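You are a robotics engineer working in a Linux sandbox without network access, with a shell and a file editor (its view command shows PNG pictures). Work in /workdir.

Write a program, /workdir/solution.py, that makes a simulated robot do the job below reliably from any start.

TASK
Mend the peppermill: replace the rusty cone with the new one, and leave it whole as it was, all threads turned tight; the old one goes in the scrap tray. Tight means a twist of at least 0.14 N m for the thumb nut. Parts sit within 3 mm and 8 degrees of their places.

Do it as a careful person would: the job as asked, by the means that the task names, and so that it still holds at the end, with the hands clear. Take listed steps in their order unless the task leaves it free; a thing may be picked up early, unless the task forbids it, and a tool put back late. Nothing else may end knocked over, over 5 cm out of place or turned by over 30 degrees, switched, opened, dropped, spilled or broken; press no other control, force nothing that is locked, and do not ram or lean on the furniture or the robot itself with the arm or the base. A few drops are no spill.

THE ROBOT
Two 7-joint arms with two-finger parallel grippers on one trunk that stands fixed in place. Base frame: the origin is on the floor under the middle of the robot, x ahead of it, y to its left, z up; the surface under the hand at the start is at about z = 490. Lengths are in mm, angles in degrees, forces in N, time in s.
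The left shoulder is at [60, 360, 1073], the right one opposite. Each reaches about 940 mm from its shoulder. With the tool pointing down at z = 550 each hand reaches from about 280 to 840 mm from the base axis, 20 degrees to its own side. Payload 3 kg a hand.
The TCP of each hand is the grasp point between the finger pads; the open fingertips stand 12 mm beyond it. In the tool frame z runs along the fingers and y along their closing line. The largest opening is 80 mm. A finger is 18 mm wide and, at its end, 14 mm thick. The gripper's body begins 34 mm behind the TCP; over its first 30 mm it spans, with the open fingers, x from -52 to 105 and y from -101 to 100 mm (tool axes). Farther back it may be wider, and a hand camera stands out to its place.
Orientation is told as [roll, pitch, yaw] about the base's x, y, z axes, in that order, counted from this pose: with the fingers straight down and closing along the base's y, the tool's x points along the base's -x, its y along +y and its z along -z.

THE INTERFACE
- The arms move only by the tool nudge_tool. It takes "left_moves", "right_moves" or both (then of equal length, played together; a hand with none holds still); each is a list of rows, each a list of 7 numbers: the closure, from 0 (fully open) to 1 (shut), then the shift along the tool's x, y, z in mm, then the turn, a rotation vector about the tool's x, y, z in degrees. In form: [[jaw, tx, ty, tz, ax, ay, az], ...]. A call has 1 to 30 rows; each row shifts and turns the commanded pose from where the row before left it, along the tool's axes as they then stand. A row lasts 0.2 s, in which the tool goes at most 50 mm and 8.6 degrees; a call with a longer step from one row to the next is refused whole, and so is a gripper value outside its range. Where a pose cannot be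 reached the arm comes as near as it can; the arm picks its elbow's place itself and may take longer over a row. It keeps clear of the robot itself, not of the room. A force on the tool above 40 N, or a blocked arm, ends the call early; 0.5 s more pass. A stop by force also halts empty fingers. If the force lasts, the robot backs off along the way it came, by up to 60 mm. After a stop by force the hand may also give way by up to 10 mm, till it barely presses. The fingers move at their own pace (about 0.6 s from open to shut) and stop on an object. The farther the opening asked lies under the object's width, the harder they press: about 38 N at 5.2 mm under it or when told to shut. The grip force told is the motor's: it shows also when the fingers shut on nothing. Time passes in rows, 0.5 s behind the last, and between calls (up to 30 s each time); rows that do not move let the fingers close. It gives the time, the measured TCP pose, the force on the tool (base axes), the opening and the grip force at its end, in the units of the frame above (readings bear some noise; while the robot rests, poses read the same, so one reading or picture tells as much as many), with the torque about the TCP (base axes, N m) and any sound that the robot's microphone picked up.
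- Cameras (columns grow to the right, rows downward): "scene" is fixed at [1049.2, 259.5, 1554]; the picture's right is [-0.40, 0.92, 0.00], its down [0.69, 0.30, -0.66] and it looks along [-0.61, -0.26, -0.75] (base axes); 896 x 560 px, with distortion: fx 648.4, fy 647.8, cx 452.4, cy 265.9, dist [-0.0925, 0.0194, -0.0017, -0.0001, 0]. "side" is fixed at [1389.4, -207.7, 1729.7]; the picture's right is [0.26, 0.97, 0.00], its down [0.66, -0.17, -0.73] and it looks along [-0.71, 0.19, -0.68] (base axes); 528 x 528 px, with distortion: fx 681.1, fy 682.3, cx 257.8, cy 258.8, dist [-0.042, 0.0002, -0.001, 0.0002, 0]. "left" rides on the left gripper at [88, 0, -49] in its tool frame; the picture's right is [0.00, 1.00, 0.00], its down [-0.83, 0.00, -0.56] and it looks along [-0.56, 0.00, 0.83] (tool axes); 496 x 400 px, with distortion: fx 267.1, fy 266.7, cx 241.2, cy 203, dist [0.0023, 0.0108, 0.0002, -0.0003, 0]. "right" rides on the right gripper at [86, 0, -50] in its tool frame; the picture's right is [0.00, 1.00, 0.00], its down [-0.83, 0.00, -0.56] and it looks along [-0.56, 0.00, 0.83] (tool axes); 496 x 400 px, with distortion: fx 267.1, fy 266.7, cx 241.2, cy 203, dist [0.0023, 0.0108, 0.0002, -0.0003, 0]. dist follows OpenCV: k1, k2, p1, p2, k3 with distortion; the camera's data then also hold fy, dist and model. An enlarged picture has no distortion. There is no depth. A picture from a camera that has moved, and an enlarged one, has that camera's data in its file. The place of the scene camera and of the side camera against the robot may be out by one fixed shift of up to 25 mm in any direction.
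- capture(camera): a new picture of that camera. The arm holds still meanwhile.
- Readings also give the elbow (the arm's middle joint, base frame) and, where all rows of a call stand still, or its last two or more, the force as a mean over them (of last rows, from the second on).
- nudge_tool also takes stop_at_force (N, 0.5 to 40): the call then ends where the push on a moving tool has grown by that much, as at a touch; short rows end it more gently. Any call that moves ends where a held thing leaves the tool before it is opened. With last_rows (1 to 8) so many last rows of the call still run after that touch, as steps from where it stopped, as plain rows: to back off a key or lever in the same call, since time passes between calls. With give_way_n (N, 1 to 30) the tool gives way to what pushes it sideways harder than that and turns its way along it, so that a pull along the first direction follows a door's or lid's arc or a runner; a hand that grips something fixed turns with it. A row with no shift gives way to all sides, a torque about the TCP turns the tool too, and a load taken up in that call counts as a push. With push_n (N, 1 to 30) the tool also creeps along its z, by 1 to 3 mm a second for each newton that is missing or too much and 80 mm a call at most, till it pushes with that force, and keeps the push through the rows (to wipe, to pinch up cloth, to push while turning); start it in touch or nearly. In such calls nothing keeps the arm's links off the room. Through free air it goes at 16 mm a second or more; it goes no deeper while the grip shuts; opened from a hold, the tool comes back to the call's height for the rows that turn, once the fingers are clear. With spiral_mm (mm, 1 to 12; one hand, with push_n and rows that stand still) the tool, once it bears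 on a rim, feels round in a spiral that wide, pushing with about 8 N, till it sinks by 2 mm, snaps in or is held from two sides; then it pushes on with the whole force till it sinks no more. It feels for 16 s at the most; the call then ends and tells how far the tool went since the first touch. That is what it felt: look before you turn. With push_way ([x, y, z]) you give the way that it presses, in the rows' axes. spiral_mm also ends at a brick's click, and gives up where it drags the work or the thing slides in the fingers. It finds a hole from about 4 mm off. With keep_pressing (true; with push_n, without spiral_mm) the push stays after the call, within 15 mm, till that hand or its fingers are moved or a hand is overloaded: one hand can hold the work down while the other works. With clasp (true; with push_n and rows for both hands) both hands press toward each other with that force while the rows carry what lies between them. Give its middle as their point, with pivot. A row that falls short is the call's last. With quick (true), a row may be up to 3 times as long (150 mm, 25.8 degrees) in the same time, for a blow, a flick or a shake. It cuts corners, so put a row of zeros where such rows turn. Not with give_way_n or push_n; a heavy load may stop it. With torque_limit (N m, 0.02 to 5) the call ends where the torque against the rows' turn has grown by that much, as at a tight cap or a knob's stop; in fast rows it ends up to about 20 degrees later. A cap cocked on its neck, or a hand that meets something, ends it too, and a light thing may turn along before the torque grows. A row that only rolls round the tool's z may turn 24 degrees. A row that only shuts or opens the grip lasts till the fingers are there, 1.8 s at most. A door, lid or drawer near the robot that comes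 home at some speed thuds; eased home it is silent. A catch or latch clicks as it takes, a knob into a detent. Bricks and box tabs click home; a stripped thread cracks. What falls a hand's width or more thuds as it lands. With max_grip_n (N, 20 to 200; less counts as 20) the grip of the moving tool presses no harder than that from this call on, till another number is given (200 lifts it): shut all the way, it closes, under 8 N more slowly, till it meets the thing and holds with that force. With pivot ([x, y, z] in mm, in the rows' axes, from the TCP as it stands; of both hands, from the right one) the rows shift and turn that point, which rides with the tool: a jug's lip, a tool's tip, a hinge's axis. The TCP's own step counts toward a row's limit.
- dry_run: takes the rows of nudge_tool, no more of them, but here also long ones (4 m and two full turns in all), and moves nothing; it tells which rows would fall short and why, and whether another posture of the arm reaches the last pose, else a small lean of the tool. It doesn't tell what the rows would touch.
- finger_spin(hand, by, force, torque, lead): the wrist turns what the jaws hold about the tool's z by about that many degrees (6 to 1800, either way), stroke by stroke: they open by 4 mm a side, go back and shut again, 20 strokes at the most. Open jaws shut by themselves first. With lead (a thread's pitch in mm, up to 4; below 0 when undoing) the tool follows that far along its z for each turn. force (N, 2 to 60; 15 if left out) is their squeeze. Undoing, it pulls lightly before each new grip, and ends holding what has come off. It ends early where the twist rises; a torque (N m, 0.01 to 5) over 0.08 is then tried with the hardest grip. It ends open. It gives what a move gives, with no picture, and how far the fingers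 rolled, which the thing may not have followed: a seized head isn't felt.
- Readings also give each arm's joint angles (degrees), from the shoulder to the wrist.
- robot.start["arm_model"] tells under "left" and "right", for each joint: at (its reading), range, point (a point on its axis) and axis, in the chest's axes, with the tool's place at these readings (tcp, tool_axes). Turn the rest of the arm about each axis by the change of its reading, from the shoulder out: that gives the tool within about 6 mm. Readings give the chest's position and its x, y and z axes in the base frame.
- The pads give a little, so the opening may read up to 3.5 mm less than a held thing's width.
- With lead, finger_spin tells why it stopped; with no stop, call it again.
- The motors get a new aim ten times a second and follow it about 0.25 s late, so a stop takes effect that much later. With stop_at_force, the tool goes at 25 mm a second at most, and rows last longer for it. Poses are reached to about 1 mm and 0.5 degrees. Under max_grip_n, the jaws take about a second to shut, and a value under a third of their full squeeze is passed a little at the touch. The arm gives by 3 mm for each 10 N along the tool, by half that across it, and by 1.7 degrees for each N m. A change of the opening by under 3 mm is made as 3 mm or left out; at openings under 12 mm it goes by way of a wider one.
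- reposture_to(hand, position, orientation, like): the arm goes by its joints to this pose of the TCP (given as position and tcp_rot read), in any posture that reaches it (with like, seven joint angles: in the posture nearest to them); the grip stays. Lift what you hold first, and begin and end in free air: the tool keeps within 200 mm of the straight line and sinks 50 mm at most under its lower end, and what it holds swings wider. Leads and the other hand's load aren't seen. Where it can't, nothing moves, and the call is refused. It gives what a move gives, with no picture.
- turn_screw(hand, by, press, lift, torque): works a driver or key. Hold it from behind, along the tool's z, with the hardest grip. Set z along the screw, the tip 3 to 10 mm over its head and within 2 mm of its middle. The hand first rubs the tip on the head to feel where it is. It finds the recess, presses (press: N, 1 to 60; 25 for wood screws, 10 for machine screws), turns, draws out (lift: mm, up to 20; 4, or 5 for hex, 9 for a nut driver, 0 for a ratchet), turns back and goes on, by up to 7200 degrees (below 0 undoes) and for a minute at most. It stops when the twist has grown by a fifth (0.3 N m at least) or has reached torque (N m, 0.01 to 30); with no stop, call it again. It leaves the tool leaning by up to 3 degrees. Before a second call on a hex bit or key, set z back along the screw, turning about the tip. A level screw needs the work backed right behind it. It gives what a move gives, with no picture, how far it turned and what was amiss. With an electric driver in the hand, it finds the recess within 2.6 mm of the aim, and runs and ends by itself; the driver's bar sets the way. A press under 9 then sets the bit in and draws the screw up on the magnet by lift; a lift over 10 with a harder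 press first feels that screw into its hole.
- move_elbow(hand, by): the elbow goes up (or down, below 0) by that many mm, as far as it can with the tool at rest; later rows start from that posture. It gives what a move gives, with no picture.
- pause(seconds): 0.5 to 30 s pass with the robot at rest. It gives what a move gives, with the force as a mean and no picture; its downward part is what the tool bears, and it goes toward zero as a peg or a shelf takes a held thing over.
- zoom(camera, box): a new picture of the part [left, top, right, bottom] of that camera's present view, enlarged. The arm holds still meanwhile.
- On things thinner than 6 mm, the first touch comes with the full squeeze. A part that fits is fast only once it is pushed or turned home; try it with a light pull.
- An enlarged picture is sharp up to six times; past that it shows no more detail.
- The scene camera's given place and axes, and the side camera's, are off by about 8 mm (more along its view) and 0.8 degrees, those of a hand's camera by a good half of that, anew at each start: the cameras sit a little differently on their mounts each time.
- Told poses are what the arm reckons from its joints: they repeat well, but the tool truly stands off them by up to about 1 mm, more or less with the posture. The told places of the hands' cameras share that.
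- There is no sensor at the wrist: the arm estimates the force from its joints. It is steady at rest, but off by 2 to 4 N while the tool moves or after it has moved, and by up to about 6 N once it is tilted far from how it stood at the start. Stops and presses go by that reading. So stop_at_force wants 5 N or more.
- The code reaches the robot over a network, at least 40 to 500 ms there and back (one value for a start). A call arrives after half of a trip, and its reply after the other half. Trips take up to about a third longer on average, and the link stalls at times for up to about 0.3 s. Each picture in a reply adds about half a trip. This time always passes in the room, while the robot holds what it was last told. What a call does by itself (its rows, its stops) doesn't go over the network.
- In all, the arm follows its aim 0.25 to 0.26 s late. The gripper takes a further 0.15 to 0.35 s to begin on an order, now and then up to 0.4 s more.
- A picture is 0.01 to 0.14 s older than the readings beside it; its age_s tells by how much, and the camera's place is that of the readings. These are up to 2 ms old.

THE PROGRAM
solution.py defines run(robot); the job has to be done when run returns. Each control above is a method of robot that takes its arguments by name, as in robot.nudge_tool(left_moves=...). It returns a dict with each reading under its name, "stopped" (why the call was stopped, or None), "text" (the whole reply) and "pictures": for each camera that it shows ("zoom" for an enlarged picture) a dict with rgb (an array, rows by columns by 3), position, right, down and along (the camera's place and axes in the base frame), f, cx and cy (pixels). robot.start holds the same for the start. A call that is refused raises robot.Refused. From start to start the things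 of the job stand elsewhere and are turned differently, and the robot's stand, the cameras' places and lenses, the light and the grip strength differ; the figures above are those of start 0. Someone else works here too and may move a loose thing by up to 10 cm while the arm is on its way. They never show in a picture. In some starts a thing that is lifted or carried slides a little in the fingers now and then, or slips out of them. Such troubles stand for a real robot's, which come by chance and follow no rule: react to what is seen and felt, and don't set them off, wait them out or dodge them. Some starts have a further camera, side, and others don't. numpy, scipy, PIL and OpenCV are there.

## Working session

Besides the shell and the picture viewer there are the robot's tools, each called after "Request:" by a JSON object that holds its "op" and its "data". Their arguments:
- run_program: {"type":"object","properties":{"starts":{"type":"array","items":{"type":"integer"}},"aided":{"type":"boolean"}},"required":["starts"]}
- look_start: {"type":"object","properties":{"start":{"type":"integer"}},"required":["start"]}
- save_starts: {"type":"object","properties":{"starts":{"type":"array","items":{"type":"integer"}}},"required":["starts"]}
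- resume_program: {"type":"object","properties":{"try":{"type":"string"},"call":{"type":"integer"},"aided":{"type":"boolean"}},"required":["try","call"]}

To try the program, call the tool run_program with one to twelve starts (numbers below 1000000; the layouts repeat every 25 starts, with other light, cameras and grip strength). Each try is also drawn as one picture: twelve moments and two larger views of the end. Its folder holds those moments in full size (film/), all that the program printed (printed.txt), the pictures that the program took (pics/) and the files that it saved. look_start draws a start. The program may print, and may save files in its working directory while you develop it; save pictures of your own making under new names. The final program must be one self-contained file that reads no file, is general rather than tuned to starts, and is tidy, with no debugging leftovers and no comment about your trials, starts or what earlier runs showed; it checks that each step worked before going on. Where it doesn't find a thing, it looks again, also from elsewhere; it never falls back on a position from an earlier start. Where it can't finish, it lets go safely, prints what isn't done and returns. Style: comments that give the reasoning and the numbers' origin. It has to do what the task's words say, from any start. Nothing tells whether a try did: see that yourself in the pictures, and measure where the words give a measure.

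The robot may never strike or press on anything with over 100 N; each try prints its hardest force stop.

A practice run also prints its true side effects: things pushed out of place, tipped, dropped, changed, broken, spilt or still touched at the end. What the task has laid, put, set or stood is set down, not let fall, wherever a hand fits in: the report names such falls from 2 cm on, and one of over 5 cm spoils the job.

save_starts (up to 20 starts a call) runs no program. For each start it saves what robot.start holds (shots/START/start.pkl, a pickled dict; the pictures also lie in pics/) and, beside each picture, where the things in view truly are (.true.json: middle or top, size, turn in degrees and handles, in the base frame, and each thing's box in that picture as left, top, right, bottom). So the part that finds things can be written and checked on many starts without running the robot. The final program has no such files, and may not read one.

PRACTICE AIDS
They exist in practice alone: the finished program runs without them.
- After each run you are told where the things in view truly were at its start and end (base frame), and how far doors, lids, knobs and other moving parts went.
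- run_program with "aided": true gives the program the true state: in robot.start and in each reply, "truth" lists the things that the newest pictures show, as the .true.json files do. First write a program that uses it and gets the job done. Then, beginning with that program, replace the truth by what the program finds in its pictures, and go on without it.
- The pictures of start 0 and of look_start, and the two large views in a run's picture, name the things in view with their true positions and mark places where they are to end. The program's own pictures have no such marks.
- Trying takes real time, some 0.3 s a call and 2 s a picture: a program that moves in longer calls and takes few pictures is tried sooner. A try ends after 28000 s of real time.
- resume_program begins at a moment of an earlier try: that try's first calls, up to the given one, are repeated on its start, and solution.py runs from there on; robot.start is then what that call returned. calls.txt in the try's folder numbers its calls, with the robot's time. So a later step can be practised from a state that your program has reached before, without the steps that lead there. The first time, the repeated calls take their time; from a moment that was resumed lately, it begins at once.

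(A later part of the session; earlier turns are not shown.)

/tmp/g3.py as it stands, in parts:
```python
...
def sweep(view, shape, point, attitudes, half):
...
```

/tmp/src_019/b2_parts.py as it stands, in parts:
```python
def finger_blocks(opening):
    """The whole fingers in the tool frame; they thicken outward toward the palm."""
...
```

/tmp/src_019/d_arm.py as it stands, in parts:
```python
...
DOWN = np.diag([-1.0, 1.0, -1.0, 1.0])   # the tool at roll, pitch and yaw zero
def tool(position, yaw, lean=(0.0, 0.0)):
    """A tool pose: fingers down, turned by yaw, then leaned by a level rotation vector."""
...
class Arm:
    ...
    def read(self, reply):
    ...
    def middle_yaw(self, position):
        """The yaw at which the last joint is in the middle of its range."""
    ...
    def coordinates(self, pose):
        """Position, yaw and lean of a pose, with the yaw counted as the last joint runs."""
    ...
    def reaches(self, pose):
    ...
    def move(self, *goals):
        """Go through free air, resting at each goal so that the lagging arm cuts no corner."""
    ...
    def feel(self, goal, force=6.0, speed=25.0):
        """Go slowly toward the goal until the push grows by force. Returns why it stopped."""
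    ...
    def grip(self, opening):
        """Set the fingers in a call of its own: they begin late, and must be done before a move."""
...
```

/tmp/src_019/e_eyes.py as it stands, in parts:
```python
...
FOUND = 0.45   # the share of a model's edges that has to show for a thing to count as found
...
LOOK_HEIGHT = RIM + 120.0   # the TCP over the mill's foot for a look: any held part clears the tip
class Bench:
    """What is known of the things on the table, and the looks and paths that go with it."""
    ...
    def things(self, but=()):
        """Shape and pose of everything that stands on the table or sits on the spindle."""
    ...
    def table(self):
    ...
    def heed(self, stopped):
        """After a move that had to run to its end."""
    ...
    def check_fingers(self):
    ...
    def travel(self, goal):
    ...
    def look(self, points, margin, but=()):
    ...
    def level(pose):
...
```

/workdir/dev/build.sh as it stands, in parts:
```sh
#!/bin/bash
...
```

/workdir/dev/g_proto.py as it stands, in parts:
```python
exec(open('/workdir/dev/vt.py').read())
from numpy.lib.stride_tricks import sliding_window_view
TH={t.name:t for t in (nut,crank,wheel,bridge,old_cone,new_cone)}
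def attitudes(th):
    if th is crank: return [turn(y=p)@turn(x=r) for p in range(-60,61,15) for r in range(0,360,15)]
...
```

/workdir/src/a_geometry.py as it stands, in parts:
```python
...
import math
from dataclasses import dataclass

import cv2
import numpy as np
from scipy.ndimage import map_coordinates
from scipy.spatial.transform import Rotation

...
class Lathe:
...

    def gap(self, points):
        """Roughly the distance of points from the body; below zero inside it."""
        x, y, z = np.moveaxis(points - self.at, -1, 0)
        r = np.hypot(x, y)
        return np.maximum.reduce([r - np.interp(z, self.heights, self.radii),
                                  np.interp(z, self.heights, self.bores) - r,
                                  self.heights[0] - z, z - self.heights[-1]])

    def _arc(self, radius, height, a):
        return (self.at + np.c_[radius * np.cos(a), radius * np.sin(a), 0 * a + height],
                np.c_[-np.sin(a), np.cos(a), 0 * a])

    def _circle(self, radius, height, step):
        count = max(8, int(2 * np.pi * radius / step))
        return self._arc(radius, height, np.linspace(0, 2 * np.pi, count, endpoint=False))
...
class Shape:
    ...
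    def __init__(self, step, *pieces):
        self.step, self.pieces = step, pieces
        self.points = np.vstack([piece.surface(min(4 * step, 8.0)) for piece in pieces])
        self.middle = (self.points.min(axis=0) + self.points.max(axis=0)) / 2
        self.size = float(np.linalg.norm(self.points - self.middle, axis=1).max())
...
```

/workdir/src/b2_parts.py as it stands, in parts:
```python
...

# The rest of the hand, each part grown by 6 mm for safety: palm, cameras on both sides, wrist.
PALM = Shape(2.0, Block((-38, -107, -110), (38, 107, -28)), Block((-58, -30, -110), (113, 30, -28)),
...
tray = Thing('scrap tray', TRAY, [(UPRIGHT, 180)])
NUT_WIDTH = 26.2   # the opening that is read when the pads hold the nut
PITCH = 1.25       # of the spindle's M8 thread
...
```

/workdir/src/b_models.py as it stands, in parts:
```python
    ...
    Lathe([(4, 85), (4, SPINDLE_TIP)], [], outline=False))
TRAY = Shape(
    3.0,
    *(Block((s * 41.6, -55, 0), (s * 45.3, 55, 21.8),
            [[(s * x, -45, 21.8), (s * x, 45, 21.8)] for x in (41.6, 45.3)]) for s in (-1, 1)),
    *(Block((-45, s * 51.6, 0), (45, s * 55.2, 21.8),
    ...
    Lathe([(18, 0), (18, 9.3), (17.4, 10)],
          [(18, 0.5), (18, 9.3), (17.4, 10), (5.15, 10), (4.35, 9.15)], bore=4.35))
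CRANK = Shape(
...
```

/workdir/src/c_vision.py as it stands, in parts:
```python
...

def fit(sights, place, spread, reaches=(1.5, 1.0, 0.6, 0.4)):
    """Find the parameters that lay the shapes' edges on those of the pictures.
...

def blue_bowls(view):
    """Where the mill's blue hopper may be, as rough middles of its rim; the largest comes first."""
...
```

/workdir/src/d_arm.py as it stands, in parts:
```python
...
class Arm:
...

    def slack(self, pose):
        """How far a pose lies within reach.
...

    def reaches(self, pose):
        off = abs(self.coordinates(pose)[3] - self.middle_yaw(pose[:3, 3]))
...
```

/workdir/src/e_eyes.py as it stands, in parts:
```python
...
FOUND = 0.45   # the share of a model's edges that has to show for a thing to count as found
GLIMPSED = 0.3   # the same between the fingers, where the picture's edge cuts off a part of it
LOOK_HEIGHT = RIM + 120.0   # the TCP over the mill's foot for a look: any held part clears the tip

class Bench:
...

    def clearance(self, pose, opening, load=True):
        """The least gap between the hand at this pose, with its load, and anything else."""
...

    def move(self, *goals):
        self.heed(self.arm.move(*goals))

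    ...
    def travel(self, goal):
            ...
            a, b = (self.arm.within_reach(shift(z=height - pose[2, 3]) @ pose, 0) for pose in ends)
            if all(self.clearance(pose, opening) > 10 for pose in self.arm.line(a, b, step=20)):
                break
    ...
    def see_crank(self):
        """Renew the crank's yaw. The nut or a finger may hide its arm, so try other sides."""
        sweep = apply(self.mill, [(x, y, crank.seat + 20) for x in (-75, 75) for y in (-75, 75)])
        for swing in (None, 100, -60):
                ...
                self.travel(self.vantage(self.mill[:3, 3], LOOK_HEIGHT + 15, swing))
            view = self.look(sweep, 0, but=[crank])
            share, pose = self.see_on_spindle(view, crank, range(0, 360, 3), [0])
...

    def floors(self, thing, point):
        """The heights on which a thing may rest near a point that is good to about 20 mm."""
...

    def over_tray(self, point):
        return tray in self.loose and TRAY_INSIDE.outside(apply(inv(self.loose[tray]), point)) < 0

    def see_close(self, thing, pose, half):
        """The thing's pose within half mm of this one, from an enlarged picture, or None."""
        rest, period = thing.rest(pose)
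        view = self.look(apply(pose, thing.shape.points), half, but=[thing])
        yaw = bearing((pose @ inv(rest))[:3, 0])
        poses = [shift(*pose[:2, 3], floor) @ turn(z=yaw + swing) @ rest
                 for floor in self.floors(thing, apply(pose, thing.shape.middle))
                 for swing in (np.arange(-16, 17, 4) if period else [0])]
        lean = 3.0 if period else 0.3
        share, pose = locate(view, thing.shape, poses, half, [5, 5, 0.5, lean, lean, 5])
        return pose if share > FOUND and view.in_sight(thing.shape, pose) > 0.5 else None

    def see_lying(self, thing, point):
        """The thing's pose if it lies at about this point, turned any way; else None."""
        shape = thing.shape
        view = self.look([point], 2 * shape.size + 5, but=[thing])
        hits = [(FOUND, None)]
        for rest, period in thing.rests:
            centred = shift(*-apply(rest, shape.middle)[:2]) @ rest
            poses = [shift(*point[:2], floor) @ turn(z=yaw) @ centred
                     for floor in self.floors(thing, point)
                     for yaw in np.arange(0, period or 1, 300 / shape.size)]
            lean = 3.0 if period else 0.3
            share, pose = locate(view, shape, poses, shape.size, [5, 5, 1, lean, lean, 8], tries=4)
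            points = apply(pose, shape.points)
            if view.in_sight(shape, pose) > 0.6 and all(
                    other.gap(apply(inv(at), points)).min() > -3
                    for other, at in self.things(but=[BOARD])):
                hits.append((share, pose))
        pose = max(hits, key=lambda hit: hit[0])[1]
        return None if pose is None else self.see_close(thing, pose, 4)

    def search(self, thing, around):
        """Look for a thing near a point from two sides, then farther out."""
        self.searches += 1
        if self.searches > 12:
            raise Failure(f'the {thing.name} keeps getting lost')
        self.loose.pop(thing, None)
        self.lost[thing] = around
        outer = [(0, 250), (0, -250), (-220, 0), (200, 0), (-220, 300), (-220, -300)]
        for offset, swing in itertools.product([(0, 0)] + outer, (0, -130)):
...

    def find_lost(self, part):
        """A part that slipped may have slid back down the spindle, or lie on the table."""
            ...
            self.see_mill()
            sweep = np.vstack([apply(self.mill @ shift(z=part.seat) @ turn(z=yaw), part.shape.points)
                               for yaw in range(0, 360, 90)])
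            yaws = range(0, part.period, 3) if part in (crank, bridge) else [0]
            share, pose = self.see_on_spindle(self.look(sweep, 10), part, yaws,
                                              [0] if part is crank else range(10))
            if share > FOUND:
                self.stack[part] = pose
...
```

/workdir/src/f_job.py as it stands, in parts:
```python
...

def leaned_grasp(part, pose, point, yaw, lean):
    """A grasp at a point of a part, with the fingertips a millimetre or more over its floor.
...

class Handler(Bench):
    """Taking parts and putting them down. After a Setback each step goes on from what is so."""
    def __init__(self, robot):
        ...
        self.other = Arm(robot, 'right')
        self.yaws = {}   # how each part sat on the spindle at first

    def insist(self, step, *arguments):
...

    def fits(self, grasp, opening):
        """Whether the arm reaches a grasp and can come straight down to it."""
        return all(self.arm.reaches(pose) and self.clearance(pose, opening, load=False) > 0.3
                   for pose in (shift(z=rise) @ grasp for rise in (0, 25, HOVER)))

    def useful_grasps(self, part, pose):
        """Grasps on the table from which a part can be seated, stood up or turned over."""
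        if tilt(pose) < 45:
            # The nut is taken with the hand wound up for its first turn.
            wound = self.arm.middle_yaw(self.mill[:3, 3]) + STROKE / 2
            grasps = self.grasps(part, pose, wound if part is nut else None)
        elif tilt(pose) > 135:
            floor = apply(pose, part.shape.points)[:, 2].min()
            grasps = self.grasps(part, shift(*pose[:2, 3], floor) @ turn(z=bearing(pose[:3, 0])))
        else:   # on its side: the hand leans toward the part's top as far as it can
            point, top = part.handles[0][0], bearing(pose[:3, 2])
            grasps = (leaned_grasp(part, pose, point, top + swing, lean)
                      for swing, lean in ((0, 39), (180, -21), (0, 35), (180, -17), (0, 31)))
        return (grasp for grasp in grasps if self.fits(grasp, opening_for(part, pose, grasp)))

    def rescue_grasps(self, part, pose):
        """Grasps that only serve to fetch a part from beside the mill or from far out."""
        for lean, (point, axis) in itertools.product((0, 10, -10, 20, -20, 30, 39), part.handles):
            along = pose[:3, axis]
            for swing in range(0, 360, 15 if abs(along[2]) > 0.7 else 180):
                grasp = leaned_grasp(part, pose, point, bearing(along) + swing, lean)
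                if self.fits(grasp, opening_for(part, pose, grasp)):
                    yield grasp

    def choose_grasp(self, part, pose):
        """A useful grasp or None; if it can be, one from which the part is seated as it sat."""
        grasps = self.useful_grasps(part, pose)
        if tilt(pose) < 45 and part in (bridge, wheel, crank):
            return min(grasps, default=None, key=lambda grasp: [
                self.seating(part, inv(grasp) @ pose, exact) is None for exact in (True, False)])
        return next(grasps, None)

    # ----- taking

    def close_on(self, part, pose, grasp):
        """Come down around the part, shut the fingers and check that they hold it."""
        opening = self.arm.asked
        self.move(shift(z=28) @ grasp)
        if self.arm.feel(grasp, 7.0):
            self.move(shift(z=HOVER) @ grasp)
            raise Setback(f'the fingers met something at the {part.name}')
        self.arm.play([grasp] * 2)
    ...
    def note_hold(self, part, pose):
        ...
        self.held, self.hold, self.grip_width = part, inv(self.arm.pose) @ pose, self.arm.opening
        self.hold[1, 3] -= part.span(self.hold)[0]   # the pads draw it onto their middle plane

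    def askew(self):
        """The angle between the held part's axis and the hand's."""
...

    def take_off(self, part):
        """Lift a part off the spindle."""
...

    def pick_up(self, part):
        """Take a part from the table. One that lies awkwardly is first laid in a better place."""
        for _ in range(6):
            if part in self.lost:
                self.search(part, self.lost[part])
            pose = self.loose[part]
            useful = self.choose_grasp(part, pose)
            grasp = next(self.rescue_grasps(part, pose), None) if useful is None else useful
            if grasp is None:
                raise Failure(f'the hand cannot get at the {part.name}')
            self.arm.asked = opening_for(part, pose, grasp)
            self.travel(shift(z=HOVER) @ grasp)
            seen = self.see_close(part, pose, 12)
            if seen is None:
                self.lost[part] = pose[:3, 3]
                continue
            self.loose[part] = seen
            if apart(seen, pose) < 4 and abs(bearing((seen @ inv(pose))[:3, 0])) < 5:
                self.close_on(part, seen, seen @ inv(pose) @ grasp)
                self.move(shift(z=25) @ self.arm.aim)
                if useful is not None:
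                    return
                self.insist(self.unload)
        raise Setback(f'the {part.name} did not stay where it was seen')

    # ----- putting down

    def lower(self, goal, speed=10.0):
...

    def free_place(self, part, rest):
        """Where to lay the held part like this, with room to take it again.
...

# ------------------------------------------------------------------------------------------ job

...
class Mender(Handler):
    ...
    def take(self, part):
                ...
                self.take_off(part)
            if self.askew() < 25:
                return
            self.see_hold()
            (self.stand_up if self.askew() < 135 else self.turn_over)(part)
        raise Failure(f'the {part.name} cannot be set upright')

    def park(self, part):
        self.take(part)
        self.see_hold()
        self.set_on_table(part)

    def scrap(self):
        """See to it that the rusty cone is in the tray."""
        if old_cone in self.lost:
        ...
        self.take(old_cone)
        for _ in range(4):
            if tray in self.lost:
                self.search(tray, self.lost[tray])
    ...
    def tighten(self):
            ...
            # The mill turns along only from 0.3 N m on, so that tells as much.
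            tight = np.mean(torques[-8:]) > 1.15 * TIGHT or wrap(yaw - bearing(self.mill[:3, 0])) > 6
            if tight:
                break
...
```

```bash
cd /workdir && cp -r src /tmp/src_pre_general && cat > /tmp/e.py <<'EOF'
exec(open('/workdir/dev/sub.py').read())
sub("from scipy.ndimage import map_coordinates\n", "from numpy.lib.stride_tricks import sliding_window_view\nfrom scipy.ndimage import map_coordinates\n")
sub("from dataclasses import dataclass\n", "from dataclasses import dataclass, field\n")
sub("""TRAY = Shape(
    3.0,
""", """TRAY = Shape(
    3.0,
    Block((-45, -55, 0), (45, 55, TRAY_FLOOR)),
""")
sub("[(18, 0.5), (18, 9.3), (17.4, 10), (5.15, 10), (4.35, 9.15)], bore=4.35))",
    "[(18, 0.5), (18, 9.3), (17.4, 10), (5.15, 10), (4.35, 9.15), (4.7, 0)], bore=4.35))")
between("# The rest of the hand, each part", "NUT_WIDTH = ", '''# The rest of the hand as the fixed cameras show it, each part grown by 4 mm: the palm in two
# steps, a block on its back, the camera in two steps, and the wrist.
PALM = Shape(2.0, Block((-23, -104, -66), (23, 104, -31)), Block((-34, -104, -127), (34, 104, -63)),
             Block((-56, -20, -86), (0, 20, -42)), Block((0, -21, -102), (111, 21, -58)),
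             Block((68, -21, -58), (101, 21, -46)), Block((-48, -48, -180), (48, 92, -106)))
BOARD = Shape(10.0, Block((-215, -150, 0), (215, 150, BOARD_THICKNESS)))


def hand_points(opening):
    return np.vstack([PALM.points] + [block.surface(6.0) for block in finger_blocks(opening)])


def attitudes(yaws, pitches, rolls):
    return [turn(z=yaw) @ turn(y=pitch) @ turn(x=roll)
            for yaw, pitch, roll in itertools.product(yaws, pitches, rolls)]


ALL_ROUND, ACROSS = tuple(range(0, 360, 15)), (0, 180)


@dataclass(eq=False)
class Thing:
    name: str
    shape: Shape
    attitudes: list       # samples of the ways in which it may come to lie
    seat: float = 0.0     # the height of its foot in the mill
    period: int = 360     # the turn after which it looks the same on the spindle
    grip: float = 0.0     # the TCP's height over its foot
    skews: tuple = ALL_ROUND   # yaws of the tool against it at which the fingers fit
    handles: tuple = ()   # (point, skews) of each shank or bar by which it can be carried
    rest: np.ndarray = field(default_factory=shift)   # how it stands on a level top

    def span(self, hold):
        """Middle and width of what is between the pads; they give by 0.8 mm in all."""
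        x, y, z = apply(hold, self.shape.points).T
        y = y[(abs(x) < 9) & (abs(y) < 30) & (abs(z - 3) < 9)]
        return ((y.max() + y.min()) / 2, y.max() - y.min() - 0.8) if len(y) else (0.0, 0.0)

    def clears(self, hold):
        """Whether nothing but the pads touches it when it is held like this."""
        points, width = apply(hold, self.shape.points), self.span(hold)[1]
        return width > 10 and all(block.gap(points).min() > 0
                                  for block in [*finger_blocks(width + 3), *PALM.pieces])


# The fingertips stand 12 mm beyond the TCP and are kept 1.5 mm or more over the part's foot.
# Bridge and cones are held higher, so that the palm stays over the spindle's tip.
nut = Thing('thumb nut', NUT, attitudes(range(0, 360, 20), [0], range(5, 180, 15)),
            156.0, 15, 14.5, handles=[((0, 0, 8), ALL_ROUND)])
crank = Thing('crank', CRANK, attitudes(range(0, 360, 6), (-12, 0, 12), range(-80, 280, 20)),
              142.0, 360, 13.5, (0, -20, 20),
              [((KNOB, 0, 31), ALL_ROUND), ((0, 0, 8), ALL_ROUND), ((35, 0, 6), ACROSS)],
              shift(z=0.8) @ turn(y=2.5))
# The wheel is the same on both faces.
wheel = Thing('setting wheel', WHEEL, attitudes(ALL_ROUND, [0], range(0, 91, 15)),
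              132.0, 45, 13.5, handles=[((0, 0, 5), ALL_ROUND)])
bridge = Thing('bridge', BRIDGE, attitudes(range(0, 180, 6), range(-24, 25, 12), range(0, 360, 30)),
               RIM, 180, 14.5, ACROSS, [((x, 0, 6), ACROSS) for x in (0, 27, -27, 44, -44)])
old_cone, new_cone = (Thing(name, CONE, attitudes(range(0, 360, 12), [0], range(0, 136, 15)),
                            88.0, 15, 45.0, handles=[((0, 0, 39), ALL_ROUND)])
                      for name in ('rusty cone', 'new cone'))
tray = Thing('scrap tray', TRAY, attitudes(range(0, 180, 4), [0], [0]))
''')

# ---- vision
sub("def fit(sights, place, spread, reaches=(1.5, 1.0, 0.6, 0.4)):", "COARSE, FINE = (3.0, 2.0), (1.5, 1.0, 0.6, 0.4)\n\n\ndef fit(sights, place, spread, reaches=FINE):")
sub("def blue_bowls(view):", '''def sweep(view, thing, point, half):
    """The twelve likeliest poses of a thing that lies any way within half mm of a point.

    The picture's edges are sorted into twelve directions and mapped onto the level plane through
    the point. There a slide of the thing is a plain shift, so all slides are scored at once.
    """
    shape, camera = thing.shape, inv(view.pose)
    cell = shape.size / 24
    slides, width = math.ceil(half / cell), cell * view.scale(point)
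    ticks = np.arange(-slides - 48, slides + 49) * cell
    plane = point + np.stack(np.meshgrid(ticks, ticks, [0], indexing='ij'), -1)[:, :, 0]
    spots = view.pixels(apply(camera, plane)).astype(np.float32) + 1
    # Each edge is widened by about a cell, since the attitudes are only samples.
    disc = cv2.getStructuringElement(cv2.MORPH_ELLIPSE, (1 + 2 * round(0.7 * width),) * 2)
    layers = []
    for way in np.exp(-2j * np.pi * np.arange(12) / 12).astype(np.complex64):
        layer = cv2.dilate(np.maximum((view.field(1.0) * way).real, 0) ** 2, disc)
        layer = cv2.GaussianBlur(layer, (0, 0), width / 2)
        layers.append(cv2.remap(layer, spots, None, cv2.INTER_LINEAR))
    windows = sliding_window_view(np.array(layers), (1 + 2 * slides,) * 2, axis=(1, 2))

    hits = []
    for attitude in thing.attitudes:
        pose = shift(*point) @ attitude @ shift(*-shape.middle)
        edges = shape.edges(apply(inv(pose), view.pose[:3, 3]), 1.5 * cell / shape.step)
        pixels, normals = view.project(camera @ pose, *edges)
        cells = np.clip((view.at_height(pixels, point[2]) - point)[:, :2] / cell + 48.5, 0, 96)
        ways = np.round(np.arctan2(normals[:, 1], normals[:, 0]) * 12 / np.pi) % 12
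        keys = np.c_[ways, cells].astype(int)
        # Edges that fall together count once. Chance alone gives about 0.1 for each.
        keys = keys[np.unique(keys // 2, axis=0, return_index=True)[1]]
        score = (windows[tuple(keys.T)].mean(axis=0) - 0.1) * math.sqrt(len(keys))
        best = np.array(np.unravel_index(score.argmax(), score.shape))
        hits.append((score.max(), shift(*(best - slides) * cell) @ pose))

    marks = shape.middle + shape.size * np.array([[0, 0, 0], [0, 0, 1], [not shape.round, 0, 0]])
    found = []
    for _, pose in sorted(hits, key=lambda hit: -hit[0]):
        if len(found) < 12 and all(np.linalg.norm(apply(pose - other, marks), axis=1).max()
                                   > 0.4 * shape.size for other in found):
            found.append(pose)
    return found


def triangulate(first, second, shape, pose):
    """Fit a pose that the first view suggests to both. Returns the share found and the pose."""
    camera, other = inv(first.pose), inv(second.pose)
    x, _ = fit([(first, shape)], lambda x: [camera @ varied(pose, x)], [8, 8, 8, 10, 10, 10],
               COARSE + FINE[:-1])
    pose = varied(pose, x)
    # One view leaves the distance open.
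    ray = apply(pose, shape.middle) - first.pose[:3, 3]
    pose = (scan(second, shape, [pose], 25, np.outer([1, 0], ray / np.linalg.norm(ray))) + [pose])[0]
    # The last three parameters allow for the arm's own error between the two views.
    x, share = fit([(first, shape), (second, shape)],
                   lambda x: [camera @ shift(*x[6:]) @ varied(pose, x),
                              other @ shift(*-x[6:]) @ varied(pose, x)],
                   [4, 4, 4, 10, 10, 10, 0.3, 0.3, 0.3], COARSE + FINE)
    return share, varied(pose, x)


def blue_bowls(view):''')
sub("        self.step, self.pieces = step, pieces\n", "        self.step, self.pieces = step, pieces\n        self.round = len(pieces) == 1\n")

# ---- arm
between("    def slack(self, pose):", "    def reaches(self, pose):", '''    def wrist(self, pose):
        """By the arm's model the wrist lies 210 mm behind the TCP and 88 mm off the tool's axis."""
        axis = pose[:3, 2]
        behind = pose[:3, 3] - 210 * axis
        inward = np.cross(np.cross(axis, self.shoulder - behind), axis)
        return behind + 88 * inward / np.linalg.norm(inward)

    def slack(self, pose):
        """How far a pose lies within reach: the stretched arm carries the wrist 719 mm out."""
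        return 719 - np.linalg.norm(self.wrist(pose) - self.shoulder)

''')

# ---- bench
between("    def clearance(self, pose, opening, load=True):", "    def move(self, *goals):\n        self.heed", '''    def gap(self, points):
        """The least distance of points from the table and from all that is on it."""
        return min([points[:, 2].min() - self.table()]
                   + [shape.gap(apply(inv(at), points)).min() for shape, at in self.things()])

    def clearance(self, pose, opening, load=True):
        """The least gap between the hand at this pose, with its load, and anything else."""
        points = hand_points(opening)
        if self.held and load:
            points = np.vstack([points, apply(self.hold, self.held.shape.points)])
        # The wrist's housing fits into a ball of 80 mm radius.
        return min(self.gap(apply(pose, points)), self.gap(self.arm.wrist(pose)[None]) - 80)

''')
sub("self.clearance(pose, opening) > 10 for pose", "self.clearance(pose, opening) > 12 for pose")
between("    def floors(self, thing, point):", "    def over_tray", "")
between("    def see_close(self, thing, pose, half):", "    def find_lost(self, part):", '''    def see_close(self, thing, pose, half):
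        """The thing's pose within half mm of this one, from an enlarged picture, or None."""
        view = self.look(apply(pose, thing.shape.points), half, but=[thing])
        swings, lean = np.arange(-16, 17, 4), 3.0
        if thing.shape.round and tilt(pose) < LEVEL:
            swings, lean = [0], 0.3
        poses = [shift(*pose[:3, 3]) @ turn(z=swing) @ shift(*-pose[:3, 3]) @ pose
                 for swing in swings]
        share, pose = locate(view, thing.shape, poses, half, [5, 5, 0.5, lean, lean, 5])
        return pose if share > FOUND and view.in_sight(thing.shape, pose) > 0.5 else None

    def two_sides(self, point, size):
        """Two tool poses whose cameras stand well apart and see past the mill to this point."""
        ring = point + size * np.array([(0, 0, 0), (1, 0, 0), (0, 1, 0), (-1, 0, 0), (0, -1, 0)])

        def sight(pose):
            camera = pose @ self.mount
            hidden = MILL.hides(apply(inv(self.mill), ring), apply(inv(self.mill), camera[:3, 3]))
            return 0.1 + np.mean(self.lens.shows(self.lens.pixels(apply(inv(camera), ring))) > hidden)

        poses = [self.vantage(np.array([*point[:2], self.mill[2, 3]]), LOOK_HEIGHT + 15, swing)
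                 for swing in sorted(range(-150, 151, 30), key=abs)]
        return max(itertools.combinations(filter(self.arm.reaches, poses), 2),
                   key=lambda pair: math.prod(map(sight, pair))
                   * min(apart(*(pose @ self.mount for pose in pair)), 145))

    def see_lying(self, thing, point):
        """The best fit (score, pose) of a thing that lies any way at about this point."""
        shape, views = thing.shape, []
        half = shape.size + 18
        for pose in self.two_sides(point, shape.size):
            self.travel(pose)
            views.append(self.look([point], half + 0.7 * shape.size, but=[thing]))
        hits = []
        for first, second in (views, views[::-1]):
            for pose in sweep(first, thing, point, half):
                share, pose = triangulate(first, second, shape, pose)
                share *= min(1, *(2 * view.in_sight(shape, pose) for view in views))
                # It has to rest on something. That tells a nut or bridge from its flipped twin.
                afloat = abs(self.gap(apply(pose, shape.points)))
                hits.append((share - 0.04 * max(afloat - 2, 0), pose))
        score, pose = max(hits, key=lambda hit: hit[0])
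        if tilt(pose @ inv(thing.rest)) < LEVEL:
            pose = self.level(pose @ inv(thing.rest)) @ thing.rest
        return score, pose

    def clues(self, thing, middle):
        """Where the thing may be, by a wide picture of this point; the likeliest place first."""
        points, strength = oddities(self.look([middle], 1000), thing.shape.size, middle[2] + 8)
        # Known things are left out of that picture, but a part may lie on the mill or in the tray.
        nooks = [*apply(self.mill, [(x, y, RIM - 6) for x in (-30, 30) for y in (-30, 30)]),
                 apply(self.mill, (0, 0, SPINDLE_TIP))]
        if tray in self.loose:
            nooks.append(apply(self.loose[tray], (0, 0, 18)))
        points, strength = np.vstack([points, *nooks]), np.r_[strength, [0.3] * len(nooks)]
        distance = np.linalg.norm((points - middle)[:, :2], axis=1)
        order = np.argsort(-np.minimum(strength, 0.8) / (100 + distance))
        return points[order][distance[order] < 270][:10]

    def search(self, thing, around):
        """Look for a thing near a point from two sides, then farther out."""
        self.searches += 1
        if self.searches > 12:
            raise Failure(f'the {thing.name} keeps getting lost')
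        self.loose.pop(thing, None)
        self.lost[thing] = around
        best, tried = (FOUND, None), []
        outer = [(0, 250), (0, -250), (-220, 0), (200, 0), (-220, 300), (-220, -300)]
        for offset, swing in itertools.product([(0, 0)] + outer, (0, -130)):
            middle = np.array([*(around[:2] + offset), self.mill[2, 3]])
            if not 300 < apart(shift(*middle), shift(*self.arm.shoulder)) < 1000:
                continue
            self.travel(self.vantage(middle, 300, swing))
            for point in self.clues(thing, middle):
                if best[0] < SURE and all(np.linalg.norm(point - old) > thing.shape.size
                                          for old in tried):
                    tried.append(point)
                    best = max(best, self.see_lying(thing, point), key=lambda hit: hit[0])
            if best[1] is not None:
                self.loose[thing] = best[1]
                del self.lost[thing]
                return
        raise Failure(f'the {thing.name} was not found')

''')
sub("GLIMPSED = 0.3 ", "SURE = 0.6     # from this share on, a search does not try further places\nGLIMPSED = 0.3 ")
sub("LOOK_HEIGHT = RIM", "LEVEL = 6.0    # a thing that leans less than this counts as standing\nLOOK_HEIGHT = RIM")

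# ---- handler
between("def leaned_grasp(", "class Handler", "")
sub("        self.yaws = {}   # how each part sat on the spindle at first\n",
    "        self.yaws = {}   # how each part sat on the spindle at first\n"
    "        self.failed = []   # the grasps that were tried in vain since the last good one\n"
    "        self.makeshift = False   # whether the present hold only serves to lay the part down\n")
between("    def fits(self, grasp, opening):", "    # ----- taking", '''    def fits(self, grasp, opening):
        """Whether the arm reaches a grasp and can come to it along the fingers."""
        return all(self.arm.reaches(pose) and self.clearance(pose, opening, load=False) > 0.3
                   for pose in (grasp @ shift(z=-back) for back in (0, 25, HOVER)))

    def feasible(self, part, pose, grasps):
        """Those of the grasps that the hand can take, and that are unlike the failed ones."""
        return (grasp for grasp in grasps
                if all(apart(grasp, old) > 10 or abs(grasp - old)[:3, :3].max() > 0.3
                       for old in self.failed)
                and part.clears(inv(grasp) @ pose)
                and self.fits(grasp, opening_for(part, pose, grasp)))

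    def proper_grasp(self, part, pose):
        """A grasp of a standing part from which it is seated, if it can be as it sat; or None."""
        if tilt(pose) > LEVEL:
            return None
        # The nut is taken with the hand wound up for its first turn.
        wound = self.arm.middle_yaw(self.mill[:3, 3]) + STROKE / 2
        grasps = self.feasible(part, pose, self.grasps(part, pose, wound if part is nut else None))
        if part in (bridge, wheel, crank):
            return min(grasps, default=None, key=lambda grasp: [
                self.seating(part, inv(grasp) @ pose, exact) is None for exact in (True, False)])
        return next(grasps, None)

    def makeshift_grasp(self, part, pose):
        """Any grasp across a shank or bar of a part that lies tilted or cramped; or None.

        The hand leans toward the part's top as far as there is room, which makes it easier to
        stand the part up. From 100 degrees between the two on, the right hand has to help anyway.
        """
        choices = []
        for point, skews in part.handles:
            for skew, lean in itertools.product(skews, range(-180, 180, 8)):
                grasp = pose @ shift(*point) @ turn(z=skew) @ turn(y=lean) @ DOWN
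                slant = tilt(grasp @ DOWN)
                # Up to 9 mm higher the pads still bear on the point.
                choices += [(min(abs(lean), 100) + 0.3 * slant + rise, shift(z=rise) @ grasp)
                            for rise in (0, 3, 6, 9) if slant < 50]
        choices.sort(key=lambda choice: choice[0])
        return next(self.feasible(part, pose, (grasp for _, grasp in choices)), None)

''')
sub("""        self.move(shift(z=28) @ grasp)
        if self.arm.feel(grasp, 7.0):
            self.move(shift(z=HOVER) @ grasp)
""", """        self.move(grasp @ shift(z=-28))
        if self.arm.feel(grasp, 7.0):
            self.move(grasp @ shift(z=-HOVER))
""")
sub("""            self.move(shift(z=HOVER) @ grasp)
            raise Setback(f'the fingers did not close""", """            self.move(grasp @ shift(z=-HOVER))
            raise Setback(f'the fingers did not close""")
sub("        self.hold[1, 3] -= part.span(self.hold)[0]   # the pads draw it onto their middle plane\n",
    "        self.hold[1, 3] -= part.span(self.hold)[0]   # the pads draw it onto their middle plane\n        self.failed, self.makeshift = [], False\n")
between("    def askew(self):", "    def take_off", "")
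between("    def pick_up(self, part):", "    # ----- putting down", '''    def pick_up(self, part):
        """Take a part from where it lies, after a last look from close by."""
        for _ in range(6):
            just_found = part in self.lost
            if just_found:
                self.search(part, self.lost[part])
            pose = self.loose[part]
            proper = self.proper_grasp(part, pose)
            grasp = self.makeshift_grasp(part, pose) if proper is None else proper
            if grasp is None:
                raise Failure(f'the hand cannot get at the {part.name}')
            self.arm.asked = opening_for(part, pose, grasp)
            self.travel(grasp @ shift(z=-HOVER))
            seen = self.see_close(part, pose, 12)
            if seen is None and not just_found:
                self.lost[part] = pose[:3, 3]
                continue
            # The mill may hide a part from here that the search has just seen from elsewhere.
            self.loose[part] = seen = pose if seen is None else seen
            if apart(seen, pose) < 4 and abs(bearing((seen @ inv(pose))[:3, 0])) < 5:
                self.failed.append(grasp)
                self.close_on(part, seen, seen @ inv(pose) @ grasp)
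                self.makeshift = proper is None
                return self.heed(self.arm.feel(shift(z=25) @ self.arm.aim, 15.0))
        raise Setback(f'the {part.name} did not stay where it was seen')

''')
between("    def free_place(self, part, rest):", "# ------------------------------------------------------------------------------------------ job", '''    def footing(self, part):
        """How the held part can meet a level top, as upright as the hand allows; or None.

        Set on the edge of its foot and let go, it rocks upright. A cone's weight lies 13 mm over a
        foot of 17 mm radius, so it does so from up to 51 degrees; the others are about as steady.
        """
        axis = np.cross(inv(self.hold)[:3, 2], [0, 0, -1])
        for lean in range(0, 40, 3):
            pose = turn(*(lean * axis / max(np.linalg.norm(axis), 1e-9)))
            pose = shift(z=-apply(pose, part.shape.points)[:, 2].min()) @ pose
            grasp = pose @ inv(self.hold)
            if tilt(grasp @ DOWN) < 48 and apply(grasp, PALM.points)[:, 2].min() > 2:
                return pose
        return None

    def free_place(self, part, footing):
        """Where to set the held part down like this, with room to take it again.

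        Returns the tool's pose for that, and the pose in which the part will settle.
        """
        now = bearing((self.arm.aim @ self.hold @ inv(footing))[:3, 0])
        others = self.things(but=[BOARD])
        for spot, swing in itertools.product(self.spots, (0, 45, -45, 90, -90, 135, -135, 180)):
            place = shift(*spot, self.table()) @ turn(z=now + swing)
            points, settled = apply(place @ footing, part.shape.points), place @ part.rest
            goal = place @ footing @ inv(self.hold)
            # If the part has slid up between the fingers, their tips meet the table first.
            tips = apply(goal, [(x, y, 12) for x in (-9, 9) for y in (-40, 40)])[:, 2].min()
            goal = shift(z=max(self.table() + 1 - tips, 0)) @ goal
            if (self.bare(points).min() > 25 and self.arm.slack(goal) > 40
                    and all(shape.gap(apply(inv(at), points)).min() > 50 for shape, at in others)
                    and self.fits(goal, self.grip_width + ROOM)
                    and self.clearance(shift(z=15) @ goal, 60, load=False) > 14
                    and next(self.feasible(part, settled, self.grasps(part, settled)), None)
                    is not None):
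                return goal, settled
        raise Failure(f'there is no room for the {part.name}')

    def set_on_table(self, part):
        """Stand the held part on bare table near the mill."""
        footing = self.footing(part)
        if footing is None:
            return self.turn_over(part)
        goal, settled = self.free_place(part, footing)
        # The last 50 mm are felt for, in case something has been put there.
        self.travel(shift(z=50) @ goal)
        stopped = self.arm.feel(shift(z=10) @ goal, 6.0)
        self.check_fingers()
        if stopped or abs(self.lower(goal)) > 5.9:
            self.spots = [spot for spot in self.spots if apart(shift(*spot), settled) > 40]
            self.move(shift(z=30) @ self.arm.aim)
            raise Setback(f'the {part.name} did not meet the table where it should')
        self.loose[part] = settled
        self.let_go()

    def unload(self):
        if self.held:
            self.set_on_table(self.held)

    def turn_over(self, part):
        """Pass a part that is held from below to the right hand, which stands it on the table."""
        left, right, home = self.arm, self.other, self.other.aim
        middle = np.array([self.mill[0, 3] - 200, 0, self.table() + 230])
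        # The left hand swings inward till the part's top faces the right hand.
        yaw, lean = min(itertools.product((90, -90), range(0, 91, 5)),
                        key=lambda a: (tool(middle, a[0], (-a[1], 0)) @ self.hold)[1, 2])
        self.travel(tool(middle, yaw))
        self.move(tool(middle, yaw, (-lean, 0)))
        self.renew_hold()
        pose = left.pose @ self.hold
        in_the_way = Shape(4.0, *finger_blocks(left.opening), *PALM.pieces)
        grasps = (pose @ shift(x, y, max(z, 11)) @ turn(z=skew) @ DOWN
                  for (x, y, z), skews in part.handles for skew in skews)
        grasp = max((g for g in grasps if right.reaches(g) and part.clears(inv(g) @ pose)),
                    key=lambda g: min(6, in_the_way.gap(apply(
                        inv(left.pose) @ g, hand_points(part.span(inv(g) @ pose)[1]))).min()))
        right.asked = opening_for(part, pose, grasp)
        try:
            if right.move(grasp @ shift(z=-120), grasp @ shift(z=-35)) or right.feel(grasp, 7.0):
                right.move(grasp @ shift(z=-120))
                raise Setback('the hands met')
            right.grip(0.0)
            self.held = None
            left.grip(self.grip_width + ROOM)
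            left.move(left.aim @ shift(z=-60), tool(middle + [0, 430, 100], 0))
            self.arm = right
            self.note_hold(part, pose)
            self.grip_width = part.span(self.hold)[1]
            self.move(tool(middle, right.coordinates(right.aim)[3]))
            self.insist(self.unload)
        finally:
            self.arm = left
            right.move(shift(z=max(middle[2] - right.aim[2, 3], 0)) @ right.aim, home)

    def renew_hold(self):
        """For laying a part down the reckoned hold will do, if the camera cannot make it out."""
        with contextlib.suppress(Setback):
            self.see_hold()


''')
sub("""            if self.askew() < 25:
                return
            self.see_hold()
            (self.stand_up if self.askew() < 135 else self.turn_over)(part)
""", """            if not self.makeshift and tilt(self.hold @ DOWN) < 25:
                return
            self.renew_hold()
            self.set_on_table(part)
""")
sub("""        self.take(part)
        self.see_hold()
        self.set_on_table(part)
""", """        self.take(part)
        self.renew_hold()
        self.set_on_table(part)
""")
between('''        """See to it that the rusty cone is in the tray."""''', "        for _ in range(4):\n            if tray in self.lost", '''        """Stand the rusty cone in the tray."""
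        try:
            self.take(old_cone)
        except Failure:
            if old_cone in self.loose and self.over_tray(apply(self.loose[old_cone], CONE.middle)):
                return   # it has slipped into the tray, to where the hand does not fit in
            raise
''')
EOF
python3 /tmp/e.py && dev/build.sh && grep -n "UPRIGHT\|askew\|\.rests\|stand_up\|floors\|useful_grasps" src/*.py dev/debug.py dev/p3.py dev/p4.py; awk 'length>100{print FILENAME": "FNR": "length}' src/*.py
```

```text
1789 solution.py
dev/p3.py:5:for _n in ('stand_up', 'turn_over', 'pick_up', 'unload', 'find_lost', 'search'):
dev/p4.py:8:    INJ['on'] = bool(s.held) and INJ['n'] < INJ['max'] and np.linalg.norm(goal[:3, 3] - s.arm.aim[:3, 3]) > 120 and INJ['rng'].random() < INJ['p'] and s.arm.side == 'left' and s.askew() < 25
src/c_vision.py: 236: 101
src/e_eyes.py: 347: 102
src/e_eyes.py: 420: 101
src/f_job.py: 526: 101
```

```bash
cd /workdir && cat > /tmp/e.py <<'EOF'
exec(open('/workdir/dev/sub.py').read())
sub("""    pose = (scan(second, shape, [pose], 25, np.outer([1, 0], ray / np.linalg.norm(ray))) + [pose])[0]
""", """    ways = np.outer([1, 0], ray / np.linalg.norm(ray))
    pose = next(iter(scan(second, shape, [pose], 25, ways)), pose)
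""")
sub("""            return 0.1 + np.mean(self.lens.shows(self.lens.pixels(apply(inv(camera), ring))) > hidden)
""", """            shown = self.lens.shows(self.lens.pixels(apply(inv(camera), ring)))
            return 0.1 + np.mean(shown & ~hidden)
""")
sub("""            sweep = np.vstack([apply(self.mill @ shift(z=part.seat) @ turn(z=yaw), part.shape.points)
                               for yaw in range(0, 360, 90)])
""", """            seats = [self.mill @ shift(z=part.seat) @ turn(z=yaw) for yaw in range(0, 360, 90)]
            view = self.look(np.vstack([apply(seat, part.shape.points) for seat in seats]), 10)
""")
sub("""            share, pose = self.see_on_spindle(self.look(sweep, 10), part, yaws,
                                              [0] if part is crank else range(10))
""", """            share, pose = self.see_on_spindle(view, part, yaws, [0] if part is crank else range(10))
""")
sub("        sweep = apply(self.mill, [(x, y, crank.seat + 20) for x in (-75, 75) for y in (-75, 75)])", "        corners = apply(self.mill, [(x, y, crank.seat + 20) for x in (-75, 75) for y in (-75, 75)])")
sub("self.look(sweep, 0, but=[crank])", "self.look(corners, 0, but=[crank])")
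sub("""            tight = np.mean(torques[-8:]) > 1.15 * TIGHT or wrap(yaw - bearing(self.mill[:3, 0])) > 6
""", """            dragged = wrap(yaw - bearing(self.mill[:3, 0])) > 6
            tight = dragged or np.mean(torques[-8:]) > 1.15 * TIGHT
""")
sub("""                        inv(left.pose) @ g, hand_points(part.span(inv(g) @ pose)[1]))).min()))
""", """                        inv(left.pose) @ g, hand_points(part.span(inv(g) @ pose)[1]))).min()),
                    default=None)
        if grasp is None:
            raise Failure(f'the right hand cannot get at the {part.name}')
""")
EOF
python3 /tmp/e.py
cat > dev/p3.py <<'EOF'

_finit = Failure.__init__
def _fi(s, *a): _finit(s, *a); say('FAILURE', *a)
Failure.__init__ = _fi
for _n in ('set_on_table', 'turn_over', 'pick_up', 'find_lost', 'search'):
    def _w(f, n=_n):
        def g(s, *a, **k):
            say('DO', n, *[getattr(x, 'name', '') for x in a[:1]]); return f(s, *a, **k)
        g.__name__ = n
        return g
    _c = Handler if _n in Handler.__dict__ else Bench
    setattr(_c, _n, _w(getattr(_c, _n)))
def _truth(part): return STATE['truth'].get(part.name) or STATE['truth'].get('mill ' + part.name) or {}
def _vs(part, pose):
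    t = _truth(part)
    return 'truth %s tilt %s off %s' % (t.get('centre'), t.get('tilt'), (apply(pose, part.shape.middle) - t['centre']).round(1)) if t else 'no truth'
_close = Handler.close_on
def _cl(s, part, pose, grasp):
    say('GRASP', part.name, _p(pose), 'tool', s.arm.coordinates(grasp), 'askew %.0f' % tilt(inv(grasp) @ pose @ DOWN), _vs(part, pose)); return _close(s, part, pose, grasp)
Handler.close_on = _cl
_sweep = sweep
def sweep(view, thing, point, half):
    r = _sweep(view, thing, point, half); record('sweep', view, thing.shape, r[0], 0.0, point=point, half=half, thing=thing.name); return r
_lying = Bench.see_lying
def _ly(s, thing, point):
    t = _time.time(); score, pose = _lying(s, thing, point)
    say('LYING', thing.name, 'at', point.round(0), 'score %.2f' % score, _p(pose), 'gap %.1f' % s.gap(apply(pose, thing.shape.points)), _vs(thing, pose), '%.0fs' % (_time.time() - t)); return score, pose
Bench.see_lying = _ly
_clues = Bench.clues
def _clu(s, thing, middle):
    look = s.look
    def spy(*a, **k):
        v = look(*a, **k); record('wide', v, thing.shape, shift(*middle), 0.0, thing=thing.name); return v
    s.look = spy
    try: return _clues(s, thing, middle)
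    finally: del s.look
Bench.clues = _clu
_footing = Handler.footing
def _fo(s, part):
    r = _footing(s, part); say('FOOTING', None if r is None else round(tilt(r))); return r
Handler.footing = _fo
for _n in ('proper_grasp', 'makeshift_grasp', 'free_place'):
    def _w(f, n=_n):
        def g(s, *a):
            t = _time.time(); r = f(s, *a)
            if _time.time() - t > 3 or r is None: say('PLAN', n, 'none' if r is None else 'ok', '%.1f' % (_time.time() - t))
            return r
        return g
    setattr(Handler, _n, _w(getattr(Handler, _n)))
run = wrapped(run)
EOF
sed -i 's/s.askew() < 25/not s.makeshift/' dev/p4.py; dev/build.sh dev/debug.py dev/p3.py dev/p4.py; awk 'length>100{print FILENAME": "FNR": "length}' src/*.py
```

```text
1954 solution.py
```

Request:
{"op": "run_program", "data": {"starts": [4,10,1,6], "aided": true}}

```text
start 4: the program ran to its end; ended at 1339 s after 565 calls; force stops 0; side effects: mill crank was dropped, not set down; mill wheel was dropped, not set down; picture: runs/022_start4/film.png
truly, at the start (base frame, mm): peppermill middle [792.0, 163.0, 866.0], turned -89.0 degrees; new cone middle [829.0, 389.0, 782.0], turned -2.0 degrees; mill bridge middle [796.0, 164.0, 908.0], turned -89.0 degrees; setting wheel middle [796.0, 164.0, 921.0], turned -89.0 degrees; mill crank middle [797.0, 123.0, 945.0], turned -89.0 degrees; thumb nut middle [796.0, 164.0, 951.0], turned -89.0 degrees; rusty cone middle [796.0, 164.0, 894.0], turned -89.0 degrees; scrap tray top [775.0, -28.0, 788.0], turned -90.0 degrees; scrap tray middle [775.0, -28.0, 795.0], turned -90.0 degrees
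truly, at the end (base frame, mm): peppermill middle [788.0, 161.0, 866.0], turned -94.0 degrees; new cone middle [792.0, 161.0, 894.0], turned -97.0 degrees; mill bridge middle [792.0, 161.0, 908.0], turned -94.0 degrees; setting wheel middle [792.0, 161.0, 921.0], turned -177.0 degrees; mill crank middle [787.0, 121.0, 945.0], turned -97.0 degrees; thumb nut middle [792.0, 161.0, 951.0], turned -107.0 degrees; rusty cone middle [751.0, -28.0, 810.0], turned -88.0 degrees; scrap tray top [775.0, -29.0, 788.0], turned -90.0 degrees
Trying again: the crank slipped out of the fingers.
Trying again: the setting wheel slipped out of the fingers.
Trying again: the setting wheel slipped out of the fingers.
Trying again: the crank slipped out of the fingers.
The mill is mended.

start 10: the program ran to its end; ended at 1104 s after 510 calls; force stops 0; side effects: mill cone old was dropped, not set down; mill bridge was dropped, not set down; mill crank was dropped, not set down; picture: runs/022_start10/film.png
truly, at the start (base frame, mm): peppermill middle [731.0, 78.0, 866.0], turned -92.0 degrees; new cone middle [741.0, 366.0, 782.0], turned 141.0 degrees; mill bridge middle [736.0, 78.0, 908.0], turned -92.0 degrees; setting wheel middle [736.0, 78.0, 921.0], turned -92.0 degrees; mill crank middle [734.0, 38.0, 946.0], turned -92.0 degrees; thumb nut middle [736.0, 78.0, 951.0], turned -92.0 degrees; rusty cone middle [736.0, 78.0, 894.0], turned -92.0 degrees; scrap tray top [678.0, -46.0, 788.0], turned -92.0 degrees; scrap tray middle [678.0, -46.0, 795.0], turned -92.0 degrees
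truly, at the end (base frame, mm): peppermill middle [731.0, 79.0, 866.0], turned -92.0 degrees; new cone middle [735.0, 79.0, 894.0], turned 155.0 degrees; mill bridge middle [735.0, 79.0, 908.0], turned -92.0 degrees; setting wheel middle [735.0, 78.0, 921.0], turned -93.0 degrees; mill crank middle [732.0, 39.0, 945.0], turned -95.0 degrees; thumb nut middle [735.0, 79.0, 951.0], turned -159.0 degrees; rusty cone middle [684.0, -47.0, 810.0], turned 7.0 degrees; scrap tray top [678.0, -46.0, 788.0], turned -92.0 degrees
Trying again: the crank slipped out of the fingers.
Trying again: the rusty cone slipped out of the fingers.
Trying again: the bridge slipped out of the fingers.
Trying again: the fingers did not close on the bridge.
Trying again: the crank slipped out of the fingers.
The mill is mended.

start 1: the program ran to its end; ended at 1108 s after 494 calls; force stops 0; side effects: none; picture: runs/022_start1/film.png
truly, at the start (base frame, mm): peppermill middle [759.0, 104.0, 866.0], turned -114.0 degrees; new cone middle [765.0, 272.0, 806.0], turned -56.0 degrees; mill bridge middle [763.0, 102.0, 908.0], turned -114.0 degrees; setting wheel middle [763.0, 102.0, 921.0], turned -114.0 degrees; mill crank middle [747.0, 65.0, 946.0], turned -114.0 degrees; thumb nut middle [763.0, 102.0, 951.0], turned -114.0 degrees; rusty cone middle [763.0, 102.0, 894.0], turned -114.0 degrees; scrap tray top [729.0, -72.0, 788.0], turned -90.0 degrees
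truly, at the end (base frame, mm): peppermill middle [759.0, 105.0, 866.0], turned -114.0 degrees; new cone middle [763.0, 104.0, 894.0], turned -56.0 degrees; mill bridge middle [763.0, 104.0, 908.0], turned 66.0 degrees; setting wheel middle [763.0, 103.0, 921.0], turned -15.0 degrees; mill crank middle [745.0, 67.0, 945.0], turned -117.0 degrees; thumb nut middle [763.0, 103.0, 951.0], turned -109.0 degrees; rusty cone middle [729.0, -72.0, 810.0], turned -114.0 degrees; scrap tray top [729.0, -72.0, 788.0], turned -90.0 degrees
truly, parts that move: white mailer left front ear turns from 90 (shut) to 0 (open) degrees: -0 at the start, -0 to -0 on the way, -0 at the end; white mailer front wall turns from 90 (shut) to 0 (open) degrees: 0 at the start, 0 to 0 on the way, 0 at the end; white mailer right front ear turns from 90 (shut) to 0 (open) degrees: -0 at the start, -0 to -0 on the way, -0 at the end
Trying again: the thumb nut slipped out of the fingers.
Trying again: the setting wheel slipped out of the fingers.
Trying again: the bridge slipped out of the fingers.
Trying again: the setting wheel slipped out of the fingers.
The mill is mended.

start 6: the program ran to its end; ended at 1165 s after 466 calls; force stops 0; side effects: none; picture: runs/022_start6/film.png
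truly, at the start (base frame, mm): peppermill middle [762.0, 12.0, 866.0], turned -74.0 degrees; new cone middle [799.0, 134.0, 806.0], turned -72.0 degrees; mill bridge middle [766.0, 14.0, 908.0], turned -74.0 degrees; setting wheel middle [766.0, 14.0, 921.0], turned -73.0 degrees; mill crank middle [778.0, -25.0, 945.0], turned -73.0 degrees; thumb nut middle [766.0, 14.0, 951.0], turned -74.0 degrees; rusty cone middle [766.0, 14.0, 894.0], turned -74.0 degrees; scrap tray top [742.0, -129.0, 788.0], turned -84.0 degrees
truly, at the end (base frame, mm): peppermill middle [759.0, 13.0, 866.0], turned -73.0 degrees; new cone middle [763.0, 15.0, 894.0], turned -72.0 degrees; mill bridge middle [763.0, 16.0, 908.0], turned -73.0 degrees; setting wheel middle [763.0, 14.0, 921.0], turned -75.0 degrees; mill crank middle [773.0, -24.0, 945.0], turned -77.0 degrees; thumb nut middle [764.0, 15.0, 951.0], turned -64.0 degrees; rusty cone middle [715.0, -131.0, 810.0], turned -160.0 degrees; scrap tray top [742.0, -129.0, 788.0], turned -84.0 degrees
truly, parts that move: white mailer front wall turns from 90 (shut) to 0 (open) degrees: 0 at the start, 0 to 0 on the way, 0 at the end; white mailer right front ear turns from 90 (shut) to 0 (open) degrees: -0 at the start, -0 to -0 on the way, -0 at the end
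Trying again: the thumb nut slipped out of the fingers.
Trying again: the thumb nut slipped out of the fingers.
Trying again: the crank slipped out of the fingers.
Trying again: the bridge slipped out of the fingers.
Trying again: the thumb nut slipped out of the fingers.
The mill is mended.
```

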